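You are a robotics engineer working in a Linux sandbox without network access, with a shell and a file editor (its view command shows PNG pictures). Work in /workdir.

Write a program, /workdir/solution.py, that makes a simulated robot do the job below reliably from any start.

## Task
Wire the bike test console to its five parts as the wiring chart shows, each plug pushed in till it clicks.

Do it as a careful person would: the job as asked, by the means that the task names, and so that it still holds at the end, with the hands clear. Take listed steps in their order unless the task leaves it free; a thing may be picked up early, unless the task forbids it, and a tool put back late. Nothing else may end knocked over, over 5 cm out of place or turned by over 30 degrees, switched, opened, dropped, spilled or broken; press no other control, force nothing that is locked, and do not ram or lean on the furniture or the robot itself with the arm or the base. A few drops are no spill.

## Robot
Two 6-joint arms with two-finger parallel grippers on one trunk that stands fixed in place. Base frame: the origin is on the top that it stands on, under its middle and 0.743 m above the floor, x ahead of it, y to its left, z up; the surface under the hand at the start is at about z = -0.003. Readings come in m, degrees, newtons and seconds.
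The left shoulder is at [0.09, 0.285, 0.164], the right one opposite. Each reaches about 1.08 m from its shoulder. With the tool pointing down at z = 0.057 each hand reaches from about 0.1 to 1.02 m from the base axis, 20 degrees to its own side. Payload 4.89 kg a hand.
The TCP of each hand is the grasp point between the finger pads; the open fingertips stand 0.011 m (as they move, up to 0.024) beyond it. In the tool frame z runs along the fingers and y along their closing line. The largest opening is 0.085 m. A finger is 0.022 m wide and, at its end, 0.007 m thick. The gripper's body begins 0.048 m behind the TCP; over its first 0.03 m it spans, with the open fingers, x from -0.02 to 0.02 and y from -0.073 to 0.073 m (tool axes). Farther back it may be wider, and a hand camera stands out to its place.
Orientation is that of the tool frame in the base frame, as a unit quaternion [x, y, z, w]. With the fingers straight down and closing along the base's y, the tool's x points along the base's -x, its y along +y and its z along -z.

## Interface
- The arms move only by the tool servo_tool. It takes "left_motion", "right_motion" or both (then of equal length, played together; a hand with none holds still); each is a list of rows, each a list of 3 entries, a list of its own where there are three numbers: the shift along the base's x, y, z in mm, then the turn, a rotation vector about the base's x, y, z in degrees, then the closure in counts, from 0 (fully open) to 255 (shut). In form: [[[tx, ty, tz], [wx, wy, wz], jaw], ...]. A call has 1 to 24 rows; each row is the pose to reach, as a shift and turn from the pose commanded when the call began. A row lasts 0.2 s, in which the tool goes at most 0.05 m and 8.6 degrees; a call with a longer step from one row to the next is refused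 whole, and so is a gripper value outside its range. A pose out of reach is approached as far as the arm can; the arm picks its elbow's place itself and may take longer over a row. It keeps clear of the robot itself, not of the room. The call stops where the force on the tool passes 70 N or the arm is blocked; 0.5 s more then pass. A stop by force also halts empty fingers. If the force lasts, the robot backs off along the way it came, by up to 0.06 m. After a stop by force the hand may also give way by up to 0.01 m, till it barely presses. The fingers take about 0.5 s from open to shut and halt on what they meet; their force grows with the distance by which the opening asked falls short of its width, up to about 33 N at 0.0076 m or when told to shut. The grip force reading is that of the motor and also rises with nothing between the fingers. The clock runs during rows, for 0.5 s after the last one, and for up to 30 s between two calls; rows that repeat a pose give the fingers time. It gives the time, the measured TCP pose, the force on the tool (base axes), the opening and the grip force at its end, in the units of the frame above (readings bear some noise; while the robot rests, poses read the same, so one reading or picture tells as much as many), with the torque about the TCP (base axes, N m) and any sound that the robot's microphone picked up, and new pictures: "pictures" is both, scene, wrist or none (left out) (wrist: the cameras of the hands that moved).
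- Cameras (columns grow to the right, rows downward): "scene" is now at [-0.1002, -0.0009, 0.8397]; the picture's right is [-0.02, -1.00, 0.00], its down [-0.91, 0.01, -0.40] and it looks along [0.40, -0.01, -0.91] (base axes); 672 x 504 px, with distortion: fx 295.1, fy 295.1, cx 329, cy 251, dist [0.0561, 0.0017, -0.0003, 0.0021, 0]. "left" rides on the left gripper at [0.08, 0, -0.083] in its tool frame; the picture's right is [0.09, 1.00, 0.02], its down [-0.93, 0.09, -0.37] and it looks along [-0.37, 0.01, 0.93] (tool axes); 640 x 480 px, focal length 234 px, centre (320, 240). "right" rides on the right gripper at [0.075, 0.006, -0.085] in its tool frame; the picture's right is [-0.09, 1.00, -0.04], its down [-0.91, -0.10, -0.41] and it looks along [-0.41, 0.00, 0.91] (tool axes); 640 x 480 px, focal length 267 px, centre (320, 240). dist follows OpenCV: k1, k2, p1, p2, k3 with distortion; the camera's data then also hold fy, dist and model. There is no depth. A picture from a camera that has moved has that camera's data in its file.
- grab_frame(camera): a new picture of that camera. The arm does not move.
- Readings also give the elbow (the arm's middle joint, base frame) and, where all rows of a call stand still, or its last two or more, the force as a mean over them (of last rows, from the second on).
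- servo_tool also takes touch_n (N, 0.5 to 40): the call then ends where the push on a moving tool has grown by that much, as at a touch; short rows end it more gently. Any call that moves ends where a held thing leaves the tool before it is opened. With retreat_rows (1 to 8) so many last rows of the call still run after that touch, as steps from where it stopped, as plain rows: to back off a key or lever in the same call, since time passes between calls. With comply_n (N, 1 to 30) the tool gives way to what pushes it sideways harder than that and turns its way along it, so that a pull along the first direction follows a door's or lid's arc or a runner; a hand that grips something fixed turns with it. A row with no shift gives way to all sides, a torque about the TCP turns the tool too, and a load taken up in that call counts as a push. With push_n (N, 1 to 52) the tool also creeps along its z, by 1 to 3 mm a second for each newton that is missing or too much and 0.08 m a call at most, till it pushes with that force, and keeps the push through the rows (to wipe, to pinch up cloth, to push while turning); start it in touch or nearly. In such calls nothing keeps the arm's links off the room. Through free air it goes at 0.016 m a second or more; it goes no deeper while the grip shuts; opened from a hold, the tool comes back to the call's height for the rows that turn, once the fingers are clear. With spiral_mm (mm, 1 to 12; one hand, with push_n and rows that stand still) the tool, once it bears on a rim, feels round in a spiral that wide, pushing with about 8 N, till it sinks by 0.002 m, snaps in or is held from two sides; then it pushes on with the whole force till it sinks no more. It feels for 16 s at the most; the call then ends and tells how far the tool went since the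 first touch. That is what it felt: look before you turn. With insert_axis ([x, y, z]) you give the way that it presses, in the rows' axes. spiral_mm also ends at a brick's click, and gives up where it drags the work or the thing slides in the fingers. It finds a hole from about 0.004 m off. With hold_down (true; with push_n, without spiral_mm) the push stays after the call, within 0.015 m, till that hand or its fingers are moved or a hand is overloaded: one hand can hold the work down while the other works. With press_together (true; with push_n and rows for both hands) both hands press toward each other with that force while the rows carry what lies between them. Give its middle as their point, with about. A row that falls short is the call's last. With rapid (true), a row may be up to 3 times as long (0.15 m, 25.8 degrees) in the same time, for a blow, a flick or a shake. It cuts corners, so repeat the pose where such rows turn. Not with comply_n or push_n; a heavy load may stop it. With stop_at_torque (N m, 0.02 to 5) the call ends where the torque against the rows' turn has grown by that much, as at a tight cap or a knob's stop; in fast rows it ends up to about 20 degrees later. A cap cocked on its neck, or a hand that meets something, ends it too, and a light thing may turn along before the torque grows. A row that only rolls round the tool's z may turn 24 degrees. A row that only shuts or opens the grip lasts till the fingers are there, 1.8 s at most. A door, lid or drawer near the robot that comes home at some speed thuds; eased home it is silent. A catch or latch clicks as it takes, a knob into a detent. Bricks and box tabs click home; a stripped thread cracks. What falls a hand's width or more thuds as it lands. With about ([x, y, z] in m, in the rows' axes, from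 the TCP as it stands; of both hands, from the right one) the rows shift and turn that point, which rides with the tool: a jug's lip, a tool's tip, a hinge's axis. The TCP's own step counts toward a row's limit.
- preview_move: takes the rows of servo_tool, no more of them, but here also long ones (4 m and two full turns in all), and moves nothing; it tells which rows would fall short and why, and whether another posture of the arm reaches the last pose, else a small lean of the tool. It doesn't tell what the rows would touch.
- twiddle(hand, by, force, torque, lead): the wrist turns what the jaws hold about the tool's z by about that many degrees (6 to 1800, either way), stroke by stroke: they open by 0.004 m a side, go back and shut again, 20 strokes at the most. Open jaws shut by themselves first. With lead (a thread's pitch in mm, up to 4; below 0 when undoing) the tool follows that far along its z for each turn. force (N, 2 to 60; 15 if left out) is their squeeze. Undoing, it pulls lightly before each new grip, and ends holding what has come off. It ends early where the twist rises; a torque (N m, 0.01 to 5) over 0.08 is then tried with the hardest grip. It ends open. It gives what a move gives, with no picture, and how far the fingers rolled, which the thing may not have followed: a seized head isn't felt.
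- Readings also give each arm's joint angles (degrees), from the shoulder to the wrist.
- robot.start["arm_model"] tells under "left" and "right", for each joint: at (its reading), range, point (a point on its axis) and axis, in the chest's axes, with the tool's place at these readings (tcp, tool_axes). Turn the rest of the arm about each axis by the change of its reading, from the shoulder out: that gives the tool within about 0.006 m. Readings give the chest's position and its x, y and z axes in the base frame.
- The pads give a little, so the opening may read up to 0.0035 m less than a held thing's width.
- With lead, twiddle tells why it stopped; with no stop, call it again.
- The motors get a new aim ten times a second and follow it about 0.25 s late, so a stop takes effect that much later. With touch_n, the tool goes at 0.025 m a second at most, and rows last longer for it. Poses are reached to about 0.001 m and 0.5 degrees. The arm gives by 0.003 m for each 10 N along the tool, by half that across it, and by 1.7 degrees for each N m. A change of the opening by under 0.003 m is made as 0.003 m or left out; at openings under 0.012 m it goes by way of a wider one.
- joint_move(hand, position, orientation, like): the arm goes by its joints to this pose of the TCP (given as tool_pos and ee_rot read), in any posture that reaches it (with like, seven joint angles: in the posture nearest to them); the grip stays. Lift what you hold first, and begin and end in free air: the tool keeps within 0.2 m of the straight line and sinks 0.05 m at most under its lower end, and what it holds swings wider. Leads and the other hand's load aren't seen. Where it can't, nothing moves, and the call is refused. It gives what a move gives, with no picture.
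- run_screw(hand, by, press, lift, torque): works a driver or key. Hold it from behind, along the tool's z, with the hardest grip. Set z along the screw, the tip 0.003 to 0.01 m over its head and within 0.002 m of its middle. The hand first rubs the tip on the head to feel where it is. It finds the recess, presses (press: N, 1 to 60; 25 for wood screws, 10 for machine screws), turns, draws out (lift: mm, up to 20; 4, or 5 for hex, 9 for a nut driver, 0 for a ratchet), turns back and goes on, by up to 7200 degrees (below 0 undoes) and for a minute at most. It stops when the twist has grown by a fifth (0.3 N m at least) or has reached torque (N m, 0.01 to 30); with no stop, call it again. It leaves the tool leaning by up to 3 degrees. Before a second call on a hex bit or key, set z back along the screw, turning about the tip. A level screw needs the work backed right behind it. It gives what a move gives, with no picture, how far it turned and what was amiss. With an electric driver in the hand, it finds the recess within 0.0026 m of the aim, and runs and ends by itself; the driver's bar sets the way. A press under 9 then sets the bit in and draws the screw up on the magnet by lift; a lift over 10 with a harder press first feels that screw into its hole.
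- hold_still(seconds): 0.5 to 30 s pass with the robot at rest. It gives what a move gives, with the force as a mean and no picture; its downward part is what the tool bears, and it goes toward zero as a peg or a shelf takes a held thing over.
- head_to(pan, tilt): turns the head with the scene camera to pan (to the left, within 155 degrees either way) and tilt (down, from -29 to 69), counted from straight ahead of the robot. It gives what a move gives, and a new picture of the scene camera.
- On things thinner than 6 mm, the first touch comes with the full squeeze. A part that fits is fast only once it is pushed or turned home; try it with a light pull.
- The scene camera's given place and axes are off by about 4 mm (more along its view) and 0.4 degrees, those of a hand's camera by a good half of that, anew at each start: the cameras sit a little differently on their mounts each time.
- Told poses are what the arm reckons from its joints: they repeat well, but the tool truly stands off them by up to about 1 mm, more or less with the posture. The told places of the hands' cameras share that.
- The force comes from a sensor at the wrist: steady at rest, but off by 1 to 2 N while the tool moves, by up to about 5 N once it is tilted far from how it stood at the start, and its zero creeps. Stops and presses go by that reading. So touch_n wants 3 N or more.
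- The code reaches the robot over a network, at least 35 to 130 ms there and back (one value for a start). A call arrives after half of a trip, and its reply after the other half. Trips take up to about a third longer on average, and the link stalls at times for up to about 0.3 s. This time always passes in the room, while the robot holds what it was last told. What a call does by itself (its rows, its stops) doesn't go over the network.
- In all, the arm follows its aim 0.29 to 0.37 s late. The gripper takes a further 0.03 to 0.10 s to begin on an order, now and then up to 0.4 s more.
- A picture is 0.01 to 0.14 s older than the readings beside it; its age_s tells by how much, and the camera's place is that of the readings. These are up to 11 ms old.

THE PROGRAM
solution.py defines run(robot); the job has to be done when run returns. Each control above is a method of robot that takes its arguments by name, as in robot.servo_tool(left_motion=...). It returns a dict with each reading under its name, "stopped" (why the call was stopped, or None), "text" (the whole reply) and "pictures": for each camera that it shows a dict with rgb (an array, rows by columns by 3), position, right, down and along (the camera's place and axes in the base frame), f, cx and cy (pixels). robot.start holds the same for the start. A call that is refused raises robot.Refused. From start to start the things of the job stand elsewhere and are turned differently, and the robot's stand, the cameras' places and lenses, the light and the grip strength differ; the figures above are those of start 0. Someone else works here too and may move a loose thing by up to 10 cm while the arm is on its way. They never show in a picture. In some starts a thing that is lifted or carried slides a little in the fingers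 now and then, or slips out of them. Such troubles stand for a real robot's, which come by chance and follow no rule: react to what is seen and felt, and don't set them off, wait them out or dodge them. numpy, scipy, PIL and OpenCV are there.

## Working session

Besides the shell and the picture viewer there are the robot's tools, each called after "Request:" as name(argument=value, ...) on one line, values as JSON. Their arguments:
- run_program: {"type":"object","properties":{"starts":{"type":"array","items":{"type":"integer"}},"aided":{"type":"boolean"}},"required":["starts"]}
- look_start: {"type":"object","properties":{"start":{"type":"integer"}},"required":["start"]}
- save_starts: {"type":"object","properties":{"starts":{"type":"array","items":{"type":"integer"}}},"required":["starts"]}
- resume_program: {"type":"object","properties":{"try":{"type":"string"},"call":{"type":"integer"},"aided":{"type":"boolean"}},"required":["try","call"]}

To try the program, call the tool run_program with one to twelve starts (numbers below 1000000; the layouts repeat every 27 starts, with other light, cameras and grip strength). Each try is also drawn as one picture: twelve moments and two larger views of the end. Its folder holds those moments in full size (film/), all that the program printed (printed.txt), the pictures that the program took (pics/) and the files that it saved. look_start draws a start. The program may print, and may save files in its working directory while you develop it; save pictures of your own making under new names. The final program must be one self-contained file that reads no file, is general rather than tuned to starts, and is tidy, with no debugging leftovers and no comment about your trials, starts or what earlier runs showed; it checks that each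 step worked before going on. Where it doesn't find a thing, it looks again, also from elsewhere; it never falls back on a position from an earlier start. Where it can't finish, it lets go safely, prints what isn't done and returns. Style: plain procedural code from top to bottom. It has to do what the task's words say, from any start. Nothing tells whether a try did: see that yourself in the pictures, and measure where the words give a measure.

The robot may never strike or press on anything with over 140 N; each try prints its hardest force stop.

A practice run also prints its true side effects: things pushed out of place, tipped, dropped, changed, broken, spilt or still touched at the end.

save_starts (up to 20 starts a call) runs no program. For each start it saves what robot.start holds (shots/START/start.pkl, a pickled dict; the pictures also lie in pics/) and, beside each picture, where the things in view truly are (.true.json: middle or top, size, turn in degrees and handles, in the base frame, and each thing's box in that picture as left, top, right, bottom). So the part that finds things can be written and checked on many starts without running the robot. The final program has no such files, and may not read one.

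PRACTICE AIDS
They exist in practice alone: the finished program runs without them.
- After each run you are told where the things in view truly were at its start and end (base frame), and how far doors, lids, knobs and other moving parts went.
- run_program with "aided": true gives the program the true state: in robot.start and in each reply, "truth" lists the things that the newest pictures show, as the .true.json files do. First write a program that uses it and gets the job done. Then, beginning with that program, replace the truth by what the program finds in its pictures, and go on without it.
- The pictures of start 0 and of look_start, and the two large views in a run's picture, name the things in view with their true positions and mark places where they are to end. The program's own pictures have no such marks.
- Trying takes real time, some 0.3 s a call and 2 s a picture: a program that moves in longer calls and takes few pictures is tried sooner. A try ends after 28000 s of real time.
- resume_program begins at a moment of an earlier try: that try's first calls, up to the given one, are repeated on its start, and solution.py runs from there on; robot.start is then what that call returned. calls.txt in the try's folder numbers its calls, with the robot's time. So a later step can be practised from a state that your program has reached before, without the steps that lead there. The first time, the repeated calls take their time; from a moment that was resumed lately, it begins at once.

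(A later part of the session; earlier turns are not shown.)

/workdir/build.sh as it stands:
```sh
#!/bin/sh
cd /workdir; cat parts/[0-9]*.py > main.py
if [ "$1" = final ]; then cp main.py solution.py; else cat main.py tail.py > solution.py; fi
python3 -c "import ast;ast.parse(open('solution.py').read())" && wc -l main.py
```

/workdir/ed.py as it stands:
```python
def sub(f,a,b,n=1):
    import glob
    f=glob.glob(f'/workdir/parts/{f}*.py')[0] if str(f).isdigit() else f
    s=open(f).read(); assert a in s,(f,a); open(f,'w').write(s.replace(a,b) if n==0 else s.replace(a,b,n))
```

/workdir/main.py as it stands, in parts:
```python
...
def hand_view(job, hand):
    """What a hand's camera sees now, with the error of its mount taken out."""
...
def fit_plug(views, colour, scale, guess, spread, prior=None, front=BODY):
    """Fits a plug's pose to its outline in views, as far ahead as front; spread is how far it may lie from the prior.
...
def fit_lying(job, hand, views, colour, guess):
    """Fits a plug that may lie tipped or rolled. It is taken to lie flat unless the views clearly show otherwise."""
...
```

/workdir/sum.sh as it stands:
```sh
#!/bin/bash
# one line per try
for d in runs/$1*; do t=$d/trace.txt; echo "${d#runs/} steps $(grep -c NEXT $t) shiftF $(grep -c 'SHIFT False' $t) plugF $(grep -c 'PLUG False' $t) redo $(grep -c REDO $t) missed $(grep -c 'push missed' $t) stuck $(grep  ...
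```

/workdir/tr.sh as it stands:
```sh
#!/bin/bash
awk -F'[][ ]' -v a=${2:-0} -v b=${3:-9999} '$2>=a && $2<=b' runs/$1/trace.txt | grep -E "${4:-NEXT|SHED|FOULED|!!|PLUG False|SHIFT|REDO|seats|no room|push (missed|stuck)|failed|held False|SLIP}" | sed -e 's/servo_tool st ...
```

View /workdir/view/a.png

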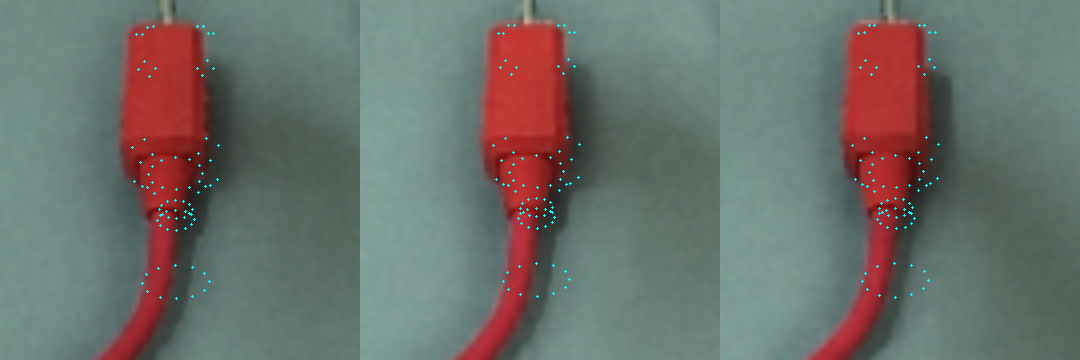

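```bash
cd /workdir && cat > e54.py <<'EOF'
from ed import sub
sub(60,'''    pose, shares = fit_lying(job, hand, plug["views"] + [hand_view(job, hand)], plug["colour"], plug["pose"])
    return pose if shares[-1] > 0.3 or hold["step"] else None
''','''    view = hand_view(job, hand)
    pose, shares = fit_lying(job, hand, plug["views"] + [view], plug["colour"], plug["pose"])
    if shares[-1] > 0.3 or hold["step"]:
        return pose
    pose, (share,) = fit_plug([view], plug["colour"], job["scale"], pose, (2, 2, 0.1, 2, 0.1, 0.1))
    return pose if share > 0.6 else None
''')
EOF
python3 e54.py; ./build.sh; R='NEXT|SLACK|FOULED|PLUG False|SHIFT False|REDO|no room|push (stuck)|failed|held False|take.*step [1-9]|take False'; W=100 ./tr.sh 035_start141 200 9999 "$R"; echo; W=100 ./tr.sh 035_start136 300 9999 "$R"; echo;  W=300 ./tr.sh 035_start148 0 9999 "stuck|SLACK|seats"
```

```text
1548 main.py
[225 t497] NEXT red [-158, 378, 87] -> 5 left  0.0
[252 t559] NEXT red [-110, 258, 50] -> 5 left  0.0
[277 t619] NEXT red [-104, 162, 5] -> 5 left  0.0
[312 t695] NEXT green [-70, 36, 72] -> 3 left  4.2
[332 t750] NEXT green [-90, 12, 80] -> 3 left  4.2
[367 t821] NEXT white [-62, -52, 65] -> 4 right  2.2
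[373 t830] NEXT yellow [-100, -346, -63] -> 7 right  7.1
[400 t904]   PLUG False
[404 t904] NEXT yellow [-56, -250, -25] -> 7 right  7.1
[406 t911]   no room [ 20.6  -7.1 -13.7]
[427 t960] NEXT yellow [-88, -268, -48] -> 7 right  7.1
[465 t1030] NEXT blue [-108, -32, 20] -> 6 left DRAW 9.2
[467 t1037]   no room [9.0 5.8 0.0]
[479 t1048]     take True lean 0 step 4 w/gap/tips [ 3.5 14.0  0.5] read 3.2
[493 t1082] NEXT blue [-106, -12, 20] -> 6 left DRAW 8.5
[541 t1189] NEXT blue [-92, 136, -48] -> 1 left  0.0
[575 t1259] NEXT white [-64, -54, 72] -> 4 right  0.7
[581 t1268] NEXT white [-70, 0, 0] -> 4 left  15.7
[631 t1391] REDO white
[641 t1413] NEXT white [-94, -148, 72] -> 4 right  0.7
[643 t1419]   no room [ 12.9 -28.0 -38.0]
[665 t1477] NEXT white [-104, -128, 87] -> 4 left  0.7
[667 t1483]   no room [ 14.7 -22.6  10.8]
[676 t1494]     take True lean 0 step 14 w/gap/tips [ 3.5 14.0  0.5] read 2.9
[685 t1541]   SHIFT False  to [-148, 80, -3]
[689 t1541] NEXT white [-110, -130, 72] -> 4 right  0.7
[691 t1548]   no room [ 7.4 -7.4 12.7]
[713 t1600] NEXT white [-122, -86, 87] -> 4 left  0.0

[315 t650]     take True lean 0 step 8 w/gap/tips [ 3.5 14.0  0.5] read 3.0
[333 t686] NEXT blue [-142, 110, -14] -> 6 left DRAW 0.5
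[388 t779] NEXT green [-48, 86, 61] -> 3 left  0.7
[390 t785]   no room [  9.0 -14.1  -0.0]
[408 t839]   SHIFT False  to [-113, 210, -14]
[412 t839] NEXT green [-72, 74, 54] -> 3 left  0.7
[414 t845]   no room [ 12.2  -0.0 -76.5]
[434 t899]   SHIFT False  to [-113, 210, -14]
[438 t899] NEXT green [-78, 72, 69] -> 3 left  0.7
[465 t972]   PLUG False
[469 t972] NEXT green [-74, 60, 54] -> 3 right  0.7
[471 t979]   no room [ 5.9 -0.0 -0.0]
[539 t1150] REDO green
[549 t1172] NEXT red [-46, 34, -14] -> 0 left  0.0
[585 t1238] NEXT blue [-106, 54, -59] -> 1 left  0.0
[587 t1244]   no room [ 6.5 -0.0  0.0]
[608 t1292] NEXT blue [-132, 36, -66] -> 1 left  0.0
[644 t1361] NEXT green [-258, -82, 84] -> 3 right  0.0

[518 t1140] seats left {0: 0.9, 1: 0.9, 2: 0.5, 3: 0.5, 4: 2.7}
[539 t1163]     push stuck  -3.2/6 -2.9/13 -2.8/20 -2.6/26 -2.5/31 -2.5/31 -2.2/37 0.2/38 4.1/33 3.3/1 side [-1.0  1.3] [-5.8 -3.1]
[542 t1170]   SLACK
[548 t1206] seats left {5: 0.6, 6: 0.2}
[550 t1213] seats right {7: 0.3, 8: -0.2, 9: 0.4}
[552 t1221] seats left {0: 0.7, 1: 0.6, 2: 0.4, 3: 0.1, 4: 2.3}
[554 t1228] seats left {5: 0.7, 6: 0.3}
[556 t1234] seats right {7: 0.3, 8: -0.3, 9: 0.8}
```

```bash
cd /workdir && ./build.sh && cp -r parts src/parts_v6
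```

```text
1548 main.py
```

Request:
run_program(starts=[140,143,145,146,149,150,151,152,153,154,157,158])

```text
start 140: the program ran to its end; ended at 970 s after 449 calls; force stops 0; side effects: none; picture: runs/037_start140/film.png
truly, at the start (base frame, m): red lead middle [0.31, 0.317, -0.005]; red plug middle [0.423, 0.373, -0.001], turned -76.0 degrees; red plug middle [0.388, 0.349, -0.001], turned -39.0 degrees; blue lead middle [0.279, -0.043, -0.004]; blue plug middle [0.348, 0.084, -0.001], turned -16.0 degrees; blue plug middle [0.37, -0.01, -0.001], turned -51.0 degrees; yellow lead middle [0.216, -0.289, -0.004]; yellow plug middle [0.318, -0.266, -0.001], turned -122.0 degrees; yellow plug middle [0.324, -0.324, -0.001], turned -109.0 degrees; green lead middle [0.28, 0.184, -0.005]; green plug middle [0.412, 0.209, -0.001], turned -84.0 degrees; green plug middle [0.364, 0.193, -0.001], turned -71.0 degrees; white lead middle [0.231, -0.198, -0.005]; white plug middle [0.292, -0.142, -0.001], turned -82.0 degrees; white plug middle [0.379, -0.182, -0.001], turned -59.0 degrees; wiring chart middle [0.668, -0.017, 0.198], turned -90.0 degrees
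truly, at the end (base frame, m): red lead middle [0.352, 0.209, 0.009]; red plug middle [0.453, 0.335, 0.032], turned -89.0 degrees; red plug middle [0.455, 0.086, 0.032], turned -90.0 degrees; blue lead middle [0.345, 0.133, 0.01]; blue plug middle [0.454, 0.215, 0.032], turned -89.0 degrees; blue plug middle [0.456, 0.045, 0.032], turned -90.0 degrees; yellow lead middle [0.352, -0.109, 0.008]; yellow plug middle [0.456, 0.005, 0.032], turned -89.0 degrees; yellow plug middle [0.457, -0.185, 0.032], turned -90.0 degrees; green lead middle [0.352, -0.157, 0.011]; green plug middle [0.456, -0.035, 0.033], turned -89.0 degrees; green plug middle [0.458, -0.274, 0.032], turned -90.0 degrees; white lead middle [0.364, -0.219, 0.009]; white plug middle [0.455, -0.075, 0.032], turned -89.0 degrees; white plug middle [0.457, -0.37, 0.032], turned -90.0 degrees
All ten plugs clicked and are seen in their sockets.

start 143: the program ran to its end; ended at 1061 s after 500 calls; force stops 0; side effects: none; picture: runs/037_start143/film.png
truly, at the start (base frame, m): red lead middle [0.371, 0.443, 0.0]; red plug middle [0.466, 0.376, 0.005], turned -175.0 degrees; red plug middle [0.435, 0.37, 0.005], turned -114.0 degrees; blue lead middle [0.339, 0.078, 0.001]; blue plug middle [0.471, 0.029, 0.005], turned -104.0 degrees; blue plug middle [0.409, 0.021, 0.005], turned -117.0 degrees; yellow lead middle [0.291, -0.355, 0.0]; yellow plug middle [0.36, -0.252, 0.005], turned -39.0 degrees; yellow plug middle [0.393, -0.296, 0.005], turned -55.0 degrees; green lead middle [0.33, 0.204, 0.0]; green plug middle [0.434, 0.24, 0.005], turned -90.0 degrees; green plug middle [0.454, 0.132, 0.005], turned -125.0 degrees; white lead middle [0.245, -0.085, 0.0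]; white plug middle [0.362, -0.145, 0.005], turned -115.0 degrees; white plug middle [0.318, -0.162, 0.005], turned -132.0 degrees; wiring chart middle [0.705, -0.03, 0.198], turned -99.0 degrees
truly, at the end (base frame, m): red lead middle [0.402, 0.172, 0.013]; red plug middle [0.526, 0.287, 0.039], turned -99.0 degrees; red plug middle [0.489, 0.044, 0.039], turned -99.0 degrees; blue lead middle [0.407, 0.086, 0.025]; blue plug middle [0.508, 0.168, 0.039], turned 81.0 degrees; blue plug middle [0.481, 0.003, 0.039], turned 81.0 degrees; yellow lead middle [0.348, -0.134, 0.016]; yellow plug middle [0.476, -0.039, 0.039], turned -99.0 degrees; yellow plug middle [0.447, -0.227, 0.039], turned -99.0 degrees; green lead middle [0.348, -0.183, 0.018]; green plug middle [0.469, -0.081, 0.039], turned -99.0 degrees; green plug middle [0.433, -0.316, 0.039], turned -99.0 degrees; white lead middle [0.346, -0.253, 0.013]; white plug middle [0.461, -0.123, 0.039], turned -98.0 degrees; white plug middle [0.416, -0.409, 0.038], turned -99.0 degrees
All ten plugs clicked and are seen in their sockets.

start 145: the program ran to its end; ended at 977 s after 455 calls; force stops 0; side effects: none; picture: runs/037_start145/film.png
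truly, at the start (base frame, m): red lead middle [0.242, 0.441, 0.003]; red plug middle [0.235, 0.344, 0.006], turned 172.0 degrees; red plug middle [0.3, 0.343, 0.006], turned -173.0 degrees; blue lead middle [0.24, 0.017, 0.002]; blue plug middle [0.33, 0.093, 0.006], turned -61.0 degrees; blue plug middle [0.353, 0.051, 0.006], turned -61.0 degrees; yellow lead middle [0.297, -0.23, 0.002]; yellow plug middle [0.422, -0.271, 0.006], turned -128.0 degrees; yellow plug middle [0.357, -0.331, 0.006], turned -127.0 degrees; green lead middle [0.291, 0.181, 0.002]; green plug middle [0.408, 0.194, 0.006], turned -101.0 degrees; green plug middle [0.388, 0.156, 0.006], turned -77.0 degrees; white lead middle [0.231, -0.058, 0.003]; white plug middle [0.344, 0.003, 0.006], turned -68.0 degrees; white plug middle [0.351, -0.104, 0.006], turned -103.0 degrees; wiring chart middle [0.652, 0.046, 0.188], turned -91.0 degrees
truly, at the end (base frame, m): red lead middle [0.376, 0.244, 0.022]; red plug middle [0.448, 0.118, 0.041], turned -91.0 degrees; red plug middle [0.45, 0.362, 0.041], turned -90.0 degrees; blue lead middle [0.335, 0.158, 0.018]; blue plug middle [0.449, 0.242, 0.041], turned -90.0 degrees; blue plug middle [0.448, 0.075, 0.041], turned -90.0 degrees; yellow lead middle [0.336, -0.06, 0.016]; yellow plug middle [0.448, 0.032, 0.041], turned -90.0 degrees; yellow plug middle [0.447, -0.158, 0.041], turned -91.0 degrees; green lead middle [0.342, -0.124, 0.017]; green plug middle [0.447, -0.011, 0.041], turned -90.0 degrees; green plug middle [0.446, -0.248, 0.041], turned -91.0 degrees; white lead middle [0.349, -0.198, 0.017]; white plug middle [0.445, -0.054, 0.041], turned -89.0 degrees; white plug middle [0.443, -0.343, 0.041], turned -91.0 degrees
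All ten plugs clicked and are seen in their sockets.

start 146: the program ran to its end; ended at 1171 s after 529 calls; force stops 0; side effects: none; picture: runs/037_start146/film.png
truly, at the start (base frame, m): red lead middle [0.258, 0.34, -0.003]; red plug middle [0.373, 0.419, 0.001], turned -54.0 degrees; red plug middle [0.374, 0.331, 0.001], turned -88.0 degrees; blue lead middle [0.284, 0.063, -0.001]; blue plug middle [0.366, 0.075, 0.002], turned -93.0 degrees; blue plug middle [0.406, 0.059, 0.001], turned -83.0 degrees; yellow lead middle [0.355, -0.325, -0.003]; yellow plug middle [0.394, -0.227, 0.001], turned -38.0 degrees; yellow plug middle [0.479, -0.257, 0.001], turned -64.0 degrees; green lead middle [0.232, 0.109, -0.003]; green plug middle [0.278, 0.202, 0.001], turned -58.0 degrees; green plug middle [0.339, 0.169, 0.002], turned -37.0 degrees; white lead middle [0.325, -0.09, -0.003]; white plug middle [0.463, -0.126, 0.001], turned -121.0 degrees; white plug middle [0.383, -0.147, 0.001], turned -99.0 degrees; wiring chart middle [0.664, 0.043, 0.183], turned -84.0 degrees
truly, at the end (base frame, m): red lead middle [0.328, 0.221, 0.015]; red plug middle [0.417, 0.356, 0.035], turned -82.0 degrees; red plug middle [0.448, 0.111, 0.035], turned -83.0 degrees; blue lead middle [0.34, 0.154, 0.01]; blue plug middle [0.432, 0.237, 0.035], turned -83.0 degrees; blue plug middle [0.453, 0.07, 0.035], turned -83.0 degrees; yellow lead middle [0.36, -0.077, 0.011]; yellow plug middle [0.458, 0.029, 0.035], turned -83.0 degrees; yellow plug middle [0.481, -0.16, 0.035], turned -83.0 degrees; green lead middle [0.373, -0.138, 0.012]; green plug middle [0.463, -0.013, 0.035], turned -82.0 degrees; green plug middle [0.492, -0.249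, 0.035], turned -84.0 degrees; white lead middle [0.394, -0.213, 0.01]; white plug middle [0.466, -0.054, 0.035], turned -83.0 degrees; white plug middle [0.502, -0.343, 0.035], turned -84.0 degrees
All ten plugs clicked and are seen in their sockets.

start 149: the program ran to its end; ended at 1187 s after 539 calls; force stops 0; side effects: none; picture: runs/037_start149/film.png
truly, at the start (base frame, m): red lead middle [0.336, 0.478, -0.004]; red plug middle [0.441, 0.42, 0.0], turned -158.0 degrees; red plug middle [0.387, 0.368, 0.0], turned -136.0 degrees; blue lead middle [0.291, 0.049, -0.004]; blue plug middle [0.403, 0.001, 0.001], turned -145.0 degrees; blue plug middle [0.37, 0.008, 0.0], turned -94.0 degrees; yellow lead middle [0.276, -0.347, -0.004]; yellow plug middle [0.412, -0.345, 0.0], turned -76.0 degrees; yellow plug middle [0.367, -0.37, 0.0], turned -95.0 degrees; green lead middle [0.349, 0.12, -0.002]; green plug middle [0.435, 0.219, 0.0], turned -40.0 degrees; green plug middle [0.452, 0.154, 0.0], turned -44.0 degrees; white lead middle [0.253, -0.273, -0.002]; white plug middle [0.273, -0.141, 0.0], turned -21.0 degrees; white plug middle [0.382, -0.231, 0.0], turned -28.0 degrees; wiring chart middle [0.676, -0.038, 0.199], turned -96.0 degrees
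truly, at the end (base frame, m): red lead middle [0.403, 0.163, 0.02]; red plug middle [0.495, 0.317, 0.034], turned -95.0 degrees; red plug middle [0.47, 0.07, 0.034], turned -96.0 degrees; blue lead middle [0.358, 0.121, 0.009]; blue plug middle [0.483, 0.198, 0.034], turned -96.0 degrees; blue plug middle [0.465, 0.03, 0.034], turned -96.0 degrees; yellow lead middle [0.341, -0.092, 0.01]; yellow plug middle [0.461, -0.011, 0.034], turned -96.0 degrees; yellow plug middle [0.441, -0.2, 0.034], turned -96.0 degrees; green lead middle [0.342, -0.144, 0.011]; green plug middle [0.456, -0.052, 0.034], turned -97.0 degrees; green plug middle [0.431, -0.289, 0.034], turned -98.0 degrees; white lead middle [0.342, -0.225, 0.014]; white plug middle [0.45, -0.093, 0.034], turned -95.0 degrees; white plug middle [0.419, -0.383, 0.034], turned -98.0 degrees
All ten plugs clicked and are seen in their sockets.

start 150: the program ran to its end; ended at 953 s after 450 calls; force stops 0; side effects: none; picture: runs/037_start150/film.png
truly, at the start (base frame, m): red lead middle [0.269, 0.368, -0.002]; red plug middle [0.379, 0.421, 0.003], turned -71.0 degrees; red plug middle [0.368, 0.402, 0.003], turned -63.0 degrees; blue lead middle [0.253, 0.135, -0.002]; blue plug middle [0.355, 0.146, 0.003], turned -85.0 degrees; blue plug middle [0.368, 0.1, 0.003], turned -114.0 degrees; yellow lead middle [0.238, -0.319, -0.002]; yellow plug middle [0.3, -0.264, 0.003], turned -74.0 degrees; yellow plug middle [0.393, -0.315, 0.003], turned -83.0 degrees; green lead middle [0.272, 0.318, 0.001]; green plug middle [0.368, 0.261, 0.003], turned -159.0 degrees; green plug middle [0.344, 0.24, 0.003], turned -114.0 degrees; white lead middle [0.283, -0.157, -0.002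]; white plug middle [0.368, -0.067, 0.003], turned -27.0 degrees; white plug middle [0.405, -0.173, 0.003], turned -64.0 degrees; wiring chart middle [0.672, 0.072, 0.194], turned -84.0 degrees
truly, at the end (base frame, m): red lead middle [0.348, 0.249, 0.034]; red plug middle [0.43, 0.388, 0.036], turned -85.0 degrees; red plug middle [0.452, 0.14, 0.036], turned -85.0 degrees; blue lead middle [0.341, 0.17, 0.012]; blue plug middle [0.441, 0.268, 0.036], turned -85.0 degrees; blue plug middle [0.456, 0.1, 0.036], turned -85.0 degrees; yellow lead middle [0.359, -0.042, 0.012]; yellow plug middle [0.459, 0.059, 0.036], turned -85.0 degrees; yellow plug middle [0.476, -0.13, 0.036], turned -85.0 degrees; green lead middle [0.367, -0.113, 0.014]; green plug middle [0.462, 0.018, 0.037], turned -85.0 degrees; green plug middle [0.483, -0.22, 0.036], turned -85.0 degrees; white lead middle [0.387, -0.174, 0.013]; white plug middle [0.464, -0.023, 0.036], turned -84.0 degrees; white plug middle [0.49, -0.315, 0.037], turned -85.0 degrees
All ten plugs clicked and are seen in their sockets.

start 151: the program ran to its end; ended at 1252 s after 550 calls; force stops 0; side effects: none; picture: runs/037_start151/film.png
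truly, at the start (base frame, m): red lead middle [0.211, 0.264, -0.002]; red plug middle [0.272, 0.228, 0.002], turned -154.0 degrees; red plug middle [0.332, 0.184, 0.002], turned -125.0 degrees; blue lead middle [0.284, -0.18, 0.001]; blue plug middle [0.333, -0.082, 0.002], turned -51.0 degrees; blue plug middle [0.419, -0.136, 0.002], turned -54.0 degrees; yellow lead middle [0.41, -0.495, -0.002]; yellow plug middle [0.497, -0.392, 0.002], turned -46.0 degrees; yellow plug middle [0.507, -0.457, 0.002], turned -54.0 degrees; green lead middle [0.257, 0.062, -0.002]; green plug middle [0.406, 0.059, 0.002], turned -109.0 degrees; green plug middle [0.329, 0.015, 0.002], turned -132.0 degrees; white lead middle [0.28, -0.294, 0.0]; white plug middle [0.395, -0.249, 0.002], turned -74.0 degrees; white plug middle [0.389, -0.318, 0.002], turned -72.0 degrees; wiring chart middle [0.689, -0.054, 0.183], turned -79.0 degrees
truly, at the end (base frame, m): red lead middle [0.382, 0.064, 0.026]; red plug middle [0.423, 0.237, 0.036], turned -79.0 degrees; red plug middle [0.469, -0.008, 0.036], turned -79.0 degrees; blue lead middle [0.347, 0.014, 0.013]; blue plug middle [0.445, 0.119, 0.036], turned -79.0 degrees; blue plug middle [0.477, -0.047, 0.036], turned -79.0 degrees; yellow lead middle [0.412, -0.222, 0.016]; yellow plug middle [0.484, -0.087, 0.036], turned -79.0 degrees; yellow plug middle [0.519, -0.274, 0.036], turned -79.0 degrees; green lead middle [0.417, -0.283, 0.014]; green plug middle [0.491, -0.127, 0.036], turned -78.0 degrees; green plug middle [0.535, -0.362, 0.036], turned -80.0 degrees; white lead middle [0.435, -0.31, 0.019]; white plug middle [0.497, -0.167, 0.036], turned -80.0 degrees; white plug middle [0.551, -0.456, 0.036], turned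 -80.0 degrees
All ten plugs clicked and are seen in their sockets.

start 152: the program ran to its end; ended at 1402 s after 650 calls; force stops 0; side effects: none; picture: runs/037_start152/film.png
truly, at the start (base frame, m): red lead middle [0.029, 0.213, 0.002]; red plug middle [0.145, 0.263, 0.006], turned -106.0 degrees; red plug middle [0.142, 0.179, 0.006], turned -87.0 degrees; blue lead middle [0.209, -0.026, 0.002]; blue plug middle [0.282, 0.089, 0.006], turned -53.0 degrees; blue plug middle [0.347, -0.037, 0.006], turned -78.0 degrees; yellow lead middle [0.236, -0.415, 0.002]; yellow plug middle [0.356, -0.356, 0.006], turned -65.0 degrees; yellow plug middle [0.341, -0.418, 0.006], turned -75.0 degrees; green lead middle [0.212, 0.1, 0.003]; green plug middle [0.284, 0.205, 0.006], turned -54.0 degrees; green plug middle [0.336, 0.119, 0.006], turned -47.0 degrees; white lead middle [0.232, -0.224, 0.002]; white plug middle [0.271, -0.131, 0.006], turned -80.0 degrees; white plug middle [0.365, -0.181, 0.006], turned -57.0 degrees; wiring chart middle [0.621, 0.026, 0.212], turned -79.0 degrees
truly, at the end (base frame, m): red lead middle [0.18, 0.231, 0.011]; red plug middle [0.178, 0.316, 0.006], turned -66.0 degrees; red plug middle [0.343, 0.293, 0.04], turned -77.0 degrees; blue lead middle [0.28, 0.065, 0.017]; blue plug middle [0.369, 0.176, 0.04], turned -77.0 degrees; blue plug middle [0.406, 0.01, 0.04], turned -78.0 degrees; yellow lead middle [0.327, -0.146, 0.017]; yellow plug middle [0.415, -0.029, 0.04], turned -77.0 degrees; yellow plug middle [0.455, -0.215, 0.04], turned -78.0 degrees; green lead middle [0.346, -0.203, 0.015]; green plug middle [0.423, -0.068, 0.04], turned -78.0 degrees; green plug middle [0.474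, -0.303, 0.039], turned -78.0 degrees; white lead middle [0.378, -0.241, 0.029]; white plug middle [0.43, -0.108, 0.039], turned -78.0 degrees; white plug middle [0.492, -0.396, 0.039], turned -80.0 degrees
Not done: the red lead is not home in the console.

start 153: the program ran to its end; ended at 1164 s after 523 calls; force stops 0; side effects: none; picture: runs/037_start153/film.png
truly, at the start (base frame, m): red lead middle [0.283, 0.337, -0.005]; red plug middle [0.435, 0.37, -0.001], turned -78.0 degrees; red plug middle [0.356, 0.271, -0.001], turned -95.0 degrees; blue lead middle [0.239, -0.018, -0.003]; blue plug middle [0.366, -0.011, -0.001], turned -100.0 degrees; blue plug middle [0.323, -0.136, -0.001], turned -136.0 degrees; yellow lead middle [0.254, -0.243, -0.005]; yellow plug middle [0.354, -0.256, -0.001], turned -122.0 degrees; yellow plug middle [0.359, -0.33, -0.001], turned -129.0 degrees; green lead middle [0.281, 0.063, -0.005]; green plug middle [0.378, 0.082, -0.001], turned -101.0 degrees; green plug middle [0.408, 0.003, -0.001], turned -123.0 degrees; white lead middle [0.159, -0.127, -0.005]; white plug middle [0.251, -0.11, -0.001], turned -72.0 degrees; white plug middle [0.274, -0.136, -0.001], turned -88.0 degrees; wiring chart middle [0.656, -0.046, 0.178], turned -94.0 degrees
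truly, at the end (base frame, m): red lead middle [0.367, 0.195, 0.009]; red plug middle [0.479, 0.31, 0.033], turned -95.0 degrees; red plug middle [0.457, 0.062, 0.033], turned -95.0 degrees; blue lead middle [0.349, 0.11, 0.01]; blue plug middle [0.468, 0.191, 0.032], turned -95.0 degrees; blue plug middle [0.453, 0.022, 0.033], turned -95.0 degrees; yellow lead middle [0.335, -0.088, 0.011]; yellow plug middle [0.449, -0.018, 0.032], turned -96.0 degrees; yellow plug middle [0.431, -0.208, 0.033], turned -95.0 degrees; green lead middle [0.331, -0.168, 0.008]; green plug middle [0.445, -0.058, 0.033], turned -95.0 degrees; green plug middle [0.423, -0.297, 0.033], turned -96.0 degrees; white lead middle [0.335, -0.238, 0.012]; white plug middle [0.44, -0.099, 0.033], turned -93.0 degrees; white plug middle [0.412, -0.391, 0.033], turned -96.0 degrees
All ten plugs clicked and are seen in their sockets.

start 154: the program ran to its end; ended at 1018 s after 472 calls; force stops 0; side effects: none; picture: runs/037_start154/film.png
truly, at the start (base frame, m): red lead middle [0.341, 0.388, -0.004]; red plug middle [0.477, 0.394, 0.001], turned -117.0 degrees; red plug middle [0.429, 0.343, 0.001], turned -91.0 degrees; blue lead middle [0.241, -0.033, -0.002]; blue plug middle [0.348, -0.014, 0.001], turned -97.0 degrees; blue plug middle [0.361, -0.061, 0.001], turned -88.0 degrees; yellow lead middle [0.234, -0.437, -0.004]; yellow plug middle [0.28, -0.298, 0.001], turned -30.0 degrees; yellow plug middle [0.334, -0.397, 0.001], turned -41.0 degrees; green lead middle [0.287, 0.086, -0.003]; green plug middle [0.395, 0.127, 0.001], turned -79.0 degrees; green plug middle [0.407, 0.084, 0.001], turned -84.0 degrees; white lead middle [0.224, -0.169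, -0.004]; white plug middle [0.354, -0.152, 0.001], turned -82.0 degrees; white plug middle [0.316, -0.202, 0.001], turned -113.0 degrees; wiring chart middle [0.678, -0.025, 0.198], turned -97.0 degrees
truly, at the end (base frame, m): red lead middle [0.397, 0.188, 0.019]; red plug middle [0.498, 0.336, 0.035], turned -96.0 degrees; red plug middle [0.468, 0.091, 0.035], turned -97.0 degrees; blue lead middle [0.359, 0.156, 0.01]; blue plug middle [0.483, 0.217, 0.035], turned -97.0 degrees; blue plug middle [0.463, 0.05, 0.035], turned -97.0 degrees; yellow lead middle [0.335, -0.079, 0.015]; yellow plug middle [0.458, 0.009, 0.035], turned -97.0 degrees; yellow plug middle [0.435, -0.18, 0.035], turned -97.0 degrees; green lead middle [0.342, -0.109, 0.013]; green plug middle [0.453, -0.033, 0.035], turned -97.0 degrees; green plug middle [0.424, -0.268, 0.035], turned -99.0 degrees; white lead middle [0.337, -0.208, 0.01]; white plug middle [0.446, -0.074, 0.035], turned -96.0 degrees; white plug middle [0.411, -0.363, 0.035], turned -98.0 degrees
All ten plugs clicked and are seen in their sockets.

start 157: the program ran to its end; ended at 1184 s after 531 calls; force stops 0; side effects: none; picture: runs/037_start157/film.png
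truly, at the start (base frame, m): red lead middle [0.398, 0.358, 0.001]; red plug middle [0.476, 0.292, 0.005], turned -159.0 degrees; red plug middle [0.46, 0.251, 0.005], turned -134.0 degrees; blue lead middle [0.244, -0.046, 0.001]; blue plug middle [0.357, -0.011, 0.005], turned -86.0 degrees; blue plug middle [0.362, -0.06, 0.005], turned -86.0 degrees; yellow lead middle [0.164, -0.185, 0.002]; yellow plug middle [0.273, -0.229, 0.005], turned -124.0 degrees; yellow plug middle [0.246, -0.268, 0.005], turned -125.0 degrees; green lead middle [0.308, 0.191, 0.001]; green plug middle [0.448, 0.216, 0.005], turned -86.0 degrees; green plug middle [0.39, 0.172, 0.005], turned -76.0 degrees; white lead middle [0.198, -0.095, 0.003]; white plug middle [0.315, -0.125, 0.005], turned -114.0 degrees; white plug middle [0.286, -0.163, 0.006], turned -118.0 degrees; wiring chart middle [0.653, -0.034, 0.205], turned -103.0 degrees
truly, at the end (base frame, m): red lead middle [0.39, 0.193, 0.021]; red plug middle [0.507, 0.328, 0.039], turned -101.0 degrees; red plug middle [0.457, 0.086, 0.039], turned -101.0 degrees; blue lead middle [0.356, 0.165, 0.014]; blue plug middle [0.483, 0.211, 0.039], turned -102.0 degrees; blue plug middle [0.449, 0.046, 0.039], turned -102.0 degrees; yellow lead middle [0.311, -0.088, 0.018]; yellow plug middle [0.44, 0.005, 0.039], turned -102.0 degrees; yellow plug middle [0.402, -0.181, 0.039], turned -102.0 degrees; green lead middle [0.307, -0.127, 0.016]; green plug middle [0.432, -0.035, 0.039], turned -102.0 degrees; green plug middle [0.383, -0.269, 0.039], turned -103.0 degrees; white lead middle [0.327, -0.196, 0.023]; white plug middle [0.362, -0.361, 0.039], turned -104.0 degrees; white plug middle [0.422, -0.076, 0.04], turned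 -102.0 degrees
All ten plugs clicked and are seen in their sockets.

start 158: the program ran to its end; ended at 927 s after 430 calls; force stops 0; side effects: none; picture: runs/037_start158/film.png
truly, at the start (base frame, m): red lead middle [0.28, 0.451, 0.002]; red plug middle [0.385, 0.376, 0.006], turned -132.0 degrees; red plug middle [0.349, 0.384, 0.006], turned -121.0 degrees; blue lead middle [0.202, 0.06, 0.004]; blue plug middle [0.318, 0.093, 0.006], turned -95.0 degrees; blue plug middle [0.308, 0.077, 0.007], turned -71.0 degrees; yellow lead middle [0.227, -0.347, 0.002]; yellow plug middle [0.342, -0.289, 0.006], turned -69.0 degrees; yellow plug middle [0.333, -0.343, 0.006], turned -74.0 degrees; green lead middle [0.246, 0.32, 0.002]; green plug middle [0.357, 0.304, 0.006], turned -131.0 degrees; green plug middle [0.331, 0.219, 0.006], turned -135.0 degrees; white lead middle [0.235, -0.028, 0.002]; white plug middle [0.327, -0.022, 0.006], turned -87.0 degrees; white plug middle [0.333, -0.039, 0.006], turned -68.0 degrees; wiring chart middle [0.632, -0.011, 0.208], turned -93.0 degrees
truly, at the end (base frame, m): red lead middle [0.328, 0.247, 0.016]; red plug middle [0.439, 0.366, 0.04], turned -93.0 degrees; red plug middle [0.423, 0.118, 0.04], turned -94.0 degrees; blue lead middle [0.312, 0.158, 0.017]; blue plug middle [0.431, 0.246, 0.04], turned -93.0 degrees; blue plug middle [0.42, 0.077, 0.04], turned -94.0 degrees; yellow lead middle [0.301, -0.059, 0.015]; yellow plug middle [0.417, 0.037, 0.04], turned -93.0 degrees; yellow plug middle [0.405, -0.153, 0.04], turned -94.0 degrees; green lead middle [0.301, -0.118, 0.018]; green plug middle [0.414, -0.004, 0.04], turned -93.0 degrees; green plug middle [0.398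, -0.242, 0.04], turned -94.0 degrees; white lead middle [0.31, -0.181, 0.019]; white plug middle [0.41, -0.044, 0.04], turned -93.0 degrees; white plug middle [0.39, -0.337, 0.04], turned -94.0 degrees
All ten plugs clicked and are seen in their sockets.
```

```bash
cd /workdir && ./sum.sh 037 | cut -c10-; W=110 ./tr.sh 037_start152 0 9999 'NEXT red|SHIFT|REDO|!!|seats|look .*(\[\]|.r.,)|failed' | awk 'NR<50'; tail -5 runs/037_start152/trace.txt | cut -c1-120
```

```text
140 steps 13 shiftF 0 plugF 0 redo 0 missed 1 stuck 0 pickF 0 slip 0 slack 0 shed 0 foul 0 limit 0 blocked 0 sounds 
143 steps 15 shiftF 0 plugF 0 redo 0 missed 1 stuck 0 pickF 0 slip 1 slack 0 shed 0 foul 0 limit 0 blocked 0 sounds 
145 steps 12 shiftF 0 plugF 0 redo 0 missed 0 stuck 0 pickF 0 slip 0 slack 0 shed 0 foul 0 limit 0 blocked 0 sounds 
146 steps 15 shiftF 0 plugF 0 redo 0 missed 0 stuck 0 pickF 0 slip 0 slack 0 shed 0 foul 0 limit 0 blocked 0 sounds 
149 steps 16 shiftF 0 plugF 0 redo 0 missed 0 stuck 0 pickF 0 slip 0 slack 0 shed 0 foul 0 limit 0 blocked 0 sounds 
150 steps 13 shiftF 0 plugF 0 redo 0 missed 0 stuck 0 pickF 0 slip 0 slack 0 shed 0 foul 0 limit 0 blocked 0 sounds 
151 steps 16 shiftF 1 plugF 0 redo 0 missed 0 stuck 0 pickF 0 slip 0 slack 0 shed 0 foul 0 limit 0 blocked 0 sounds 
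152 steps 60 shiftF 1 plugF 1 redo 10 missed 1 stuck 0 pickF 0 slip 0 slack 0 shed 0 foul 0 limit 0 blocked 0 sounds 
153 steps 16 shiftF 0 plugF 0 redo 0 missed 0 stuck 0 pickF 0 slip 0 slack 0 shed 0 foul 0 limit 0 blocked 0 sounds 
154 steps 13 shiftF 1 plugF 0 redo 0 missed 1 stuck 0 pickF 0 slip 0 slack 0 shed 0 foul 0 limit 0 blocked 0 sounds 
157 steps 16 shiftF 1 plugF 0 redo 0 missed 0 stuck 0 pickF 0 slip 1 slack 0 shed 0 foul 0 limit 0 blocked 0 sounds 
158 steps 12 shiftF 0 plugF 0 redo 0 missed 1 stuck 0 pickF 0 slip 0 slack 0 shed 0 foul 0 limit 0 blocked 0 sounds 
[19 t42] NEXT red [-208, 338, 78] -> 5 right  0.0
[21 t51]   look []
[22 t54]   look [('r', -235, 263, -9, 0.99)]
[145 t315]   !!  21 (right hand):  changed 
[300 t636] NEXT red [-42, 324, 40] -> 0 left  3.8
[301 t640]   look []
[304 t644] NEXT red [-42, 326, 40] -> 0 left  3.8
[305 t647]   look []
[308 t651] NEXT red [-44, 324, 40] -> 0 right  3.8
[309 t657]   look [('r', -57, 318, -142, 0.47)]
[312 t664]   SHIFT False goal to [-64, 312, 42]
[397 t843] NEXT red [-42, 326, 40] -> 0 left  0.0
[398 t846]   look []
[403 t850] NEXT red [-70, 0, 0] -> 0 left  15.0
[404 t854]   look []
[406 t860] seats left {5: 1.1}
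[410 t873] REDO red
[412 t873] NEXT red [-42, 326, 40] -> 0 left  0.0
[413 t877]   look []
[416 t880] NEXT red [-42, 326, 40] -> 0 left  0.0
[417 t884]   look []
[420 t887] NEXT red [-42, 326, 40] -> 0 right  0.0
[421 t893]   look []
[424 t898] NEXT red [-42, 326, 40] -> 0 left  0.0
[425 t902]   look []
[430 t905] NEXT red [-70, 0, 0] -> 0 left  15.0
[431 t909]   look []
[433 t916] seats left {5: 0.9}
[437 t929] REDO red
[439 t929] NEXT red [-44, 324, 40] -> 0 left  0.0
[440 t933]   look []
[443 t936] NEXT red [-42, 326, 40] -> 0 left  0.0
[444 t940]   look []
[447 t943] NEXT red [-42, 326, 40] -> 0 right  0.0
[448 t948]   look []
[451 t953] NEXT red [-42, 326, 40] -> 0 left  0.0
[452 t957]   look []
[457 t960] NEXT red [-170, 250, -162] -> 0 left  12.5
[458 t964]   look []
[459 t967]   look []
[461 t974] seats left {5: 1.1}
[465 t987] REDO red
[467 t987] NEXT red [-44, 324, 40] -> 0 left  0.0
[468 t991]   look []
[471 t995] NEXT red [-42, 326, 40] -> 0 left  0.0
[472 t998]   look []
[475 t1002] NEXT red [-42, 326, 40] -> 0 right  0.0
[476 t1007]   look []
[479 t1012] NEXT red [-42, 326, 40] -> 0 left  0.0
[646 t1384] seats left {5: 0.9}
[647 t1386] sockets left True [421.4 -27.7   0.5  12.4] 0.952 {0, 1, 2, 3, 4, 6, 7, 8}
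[648 t1391] sockets left True [421.4 -27.7   0.4  12.4] 0.953 {0, 1, 2, 3, 4, 6, 7, 8}
[649 t1396] sockets left True [421.5 -27.7   0.4  12.4] 0.952 {0, 1, 2, 3, 4, 6, 7, 8}
[650 t1402] REDO red
```

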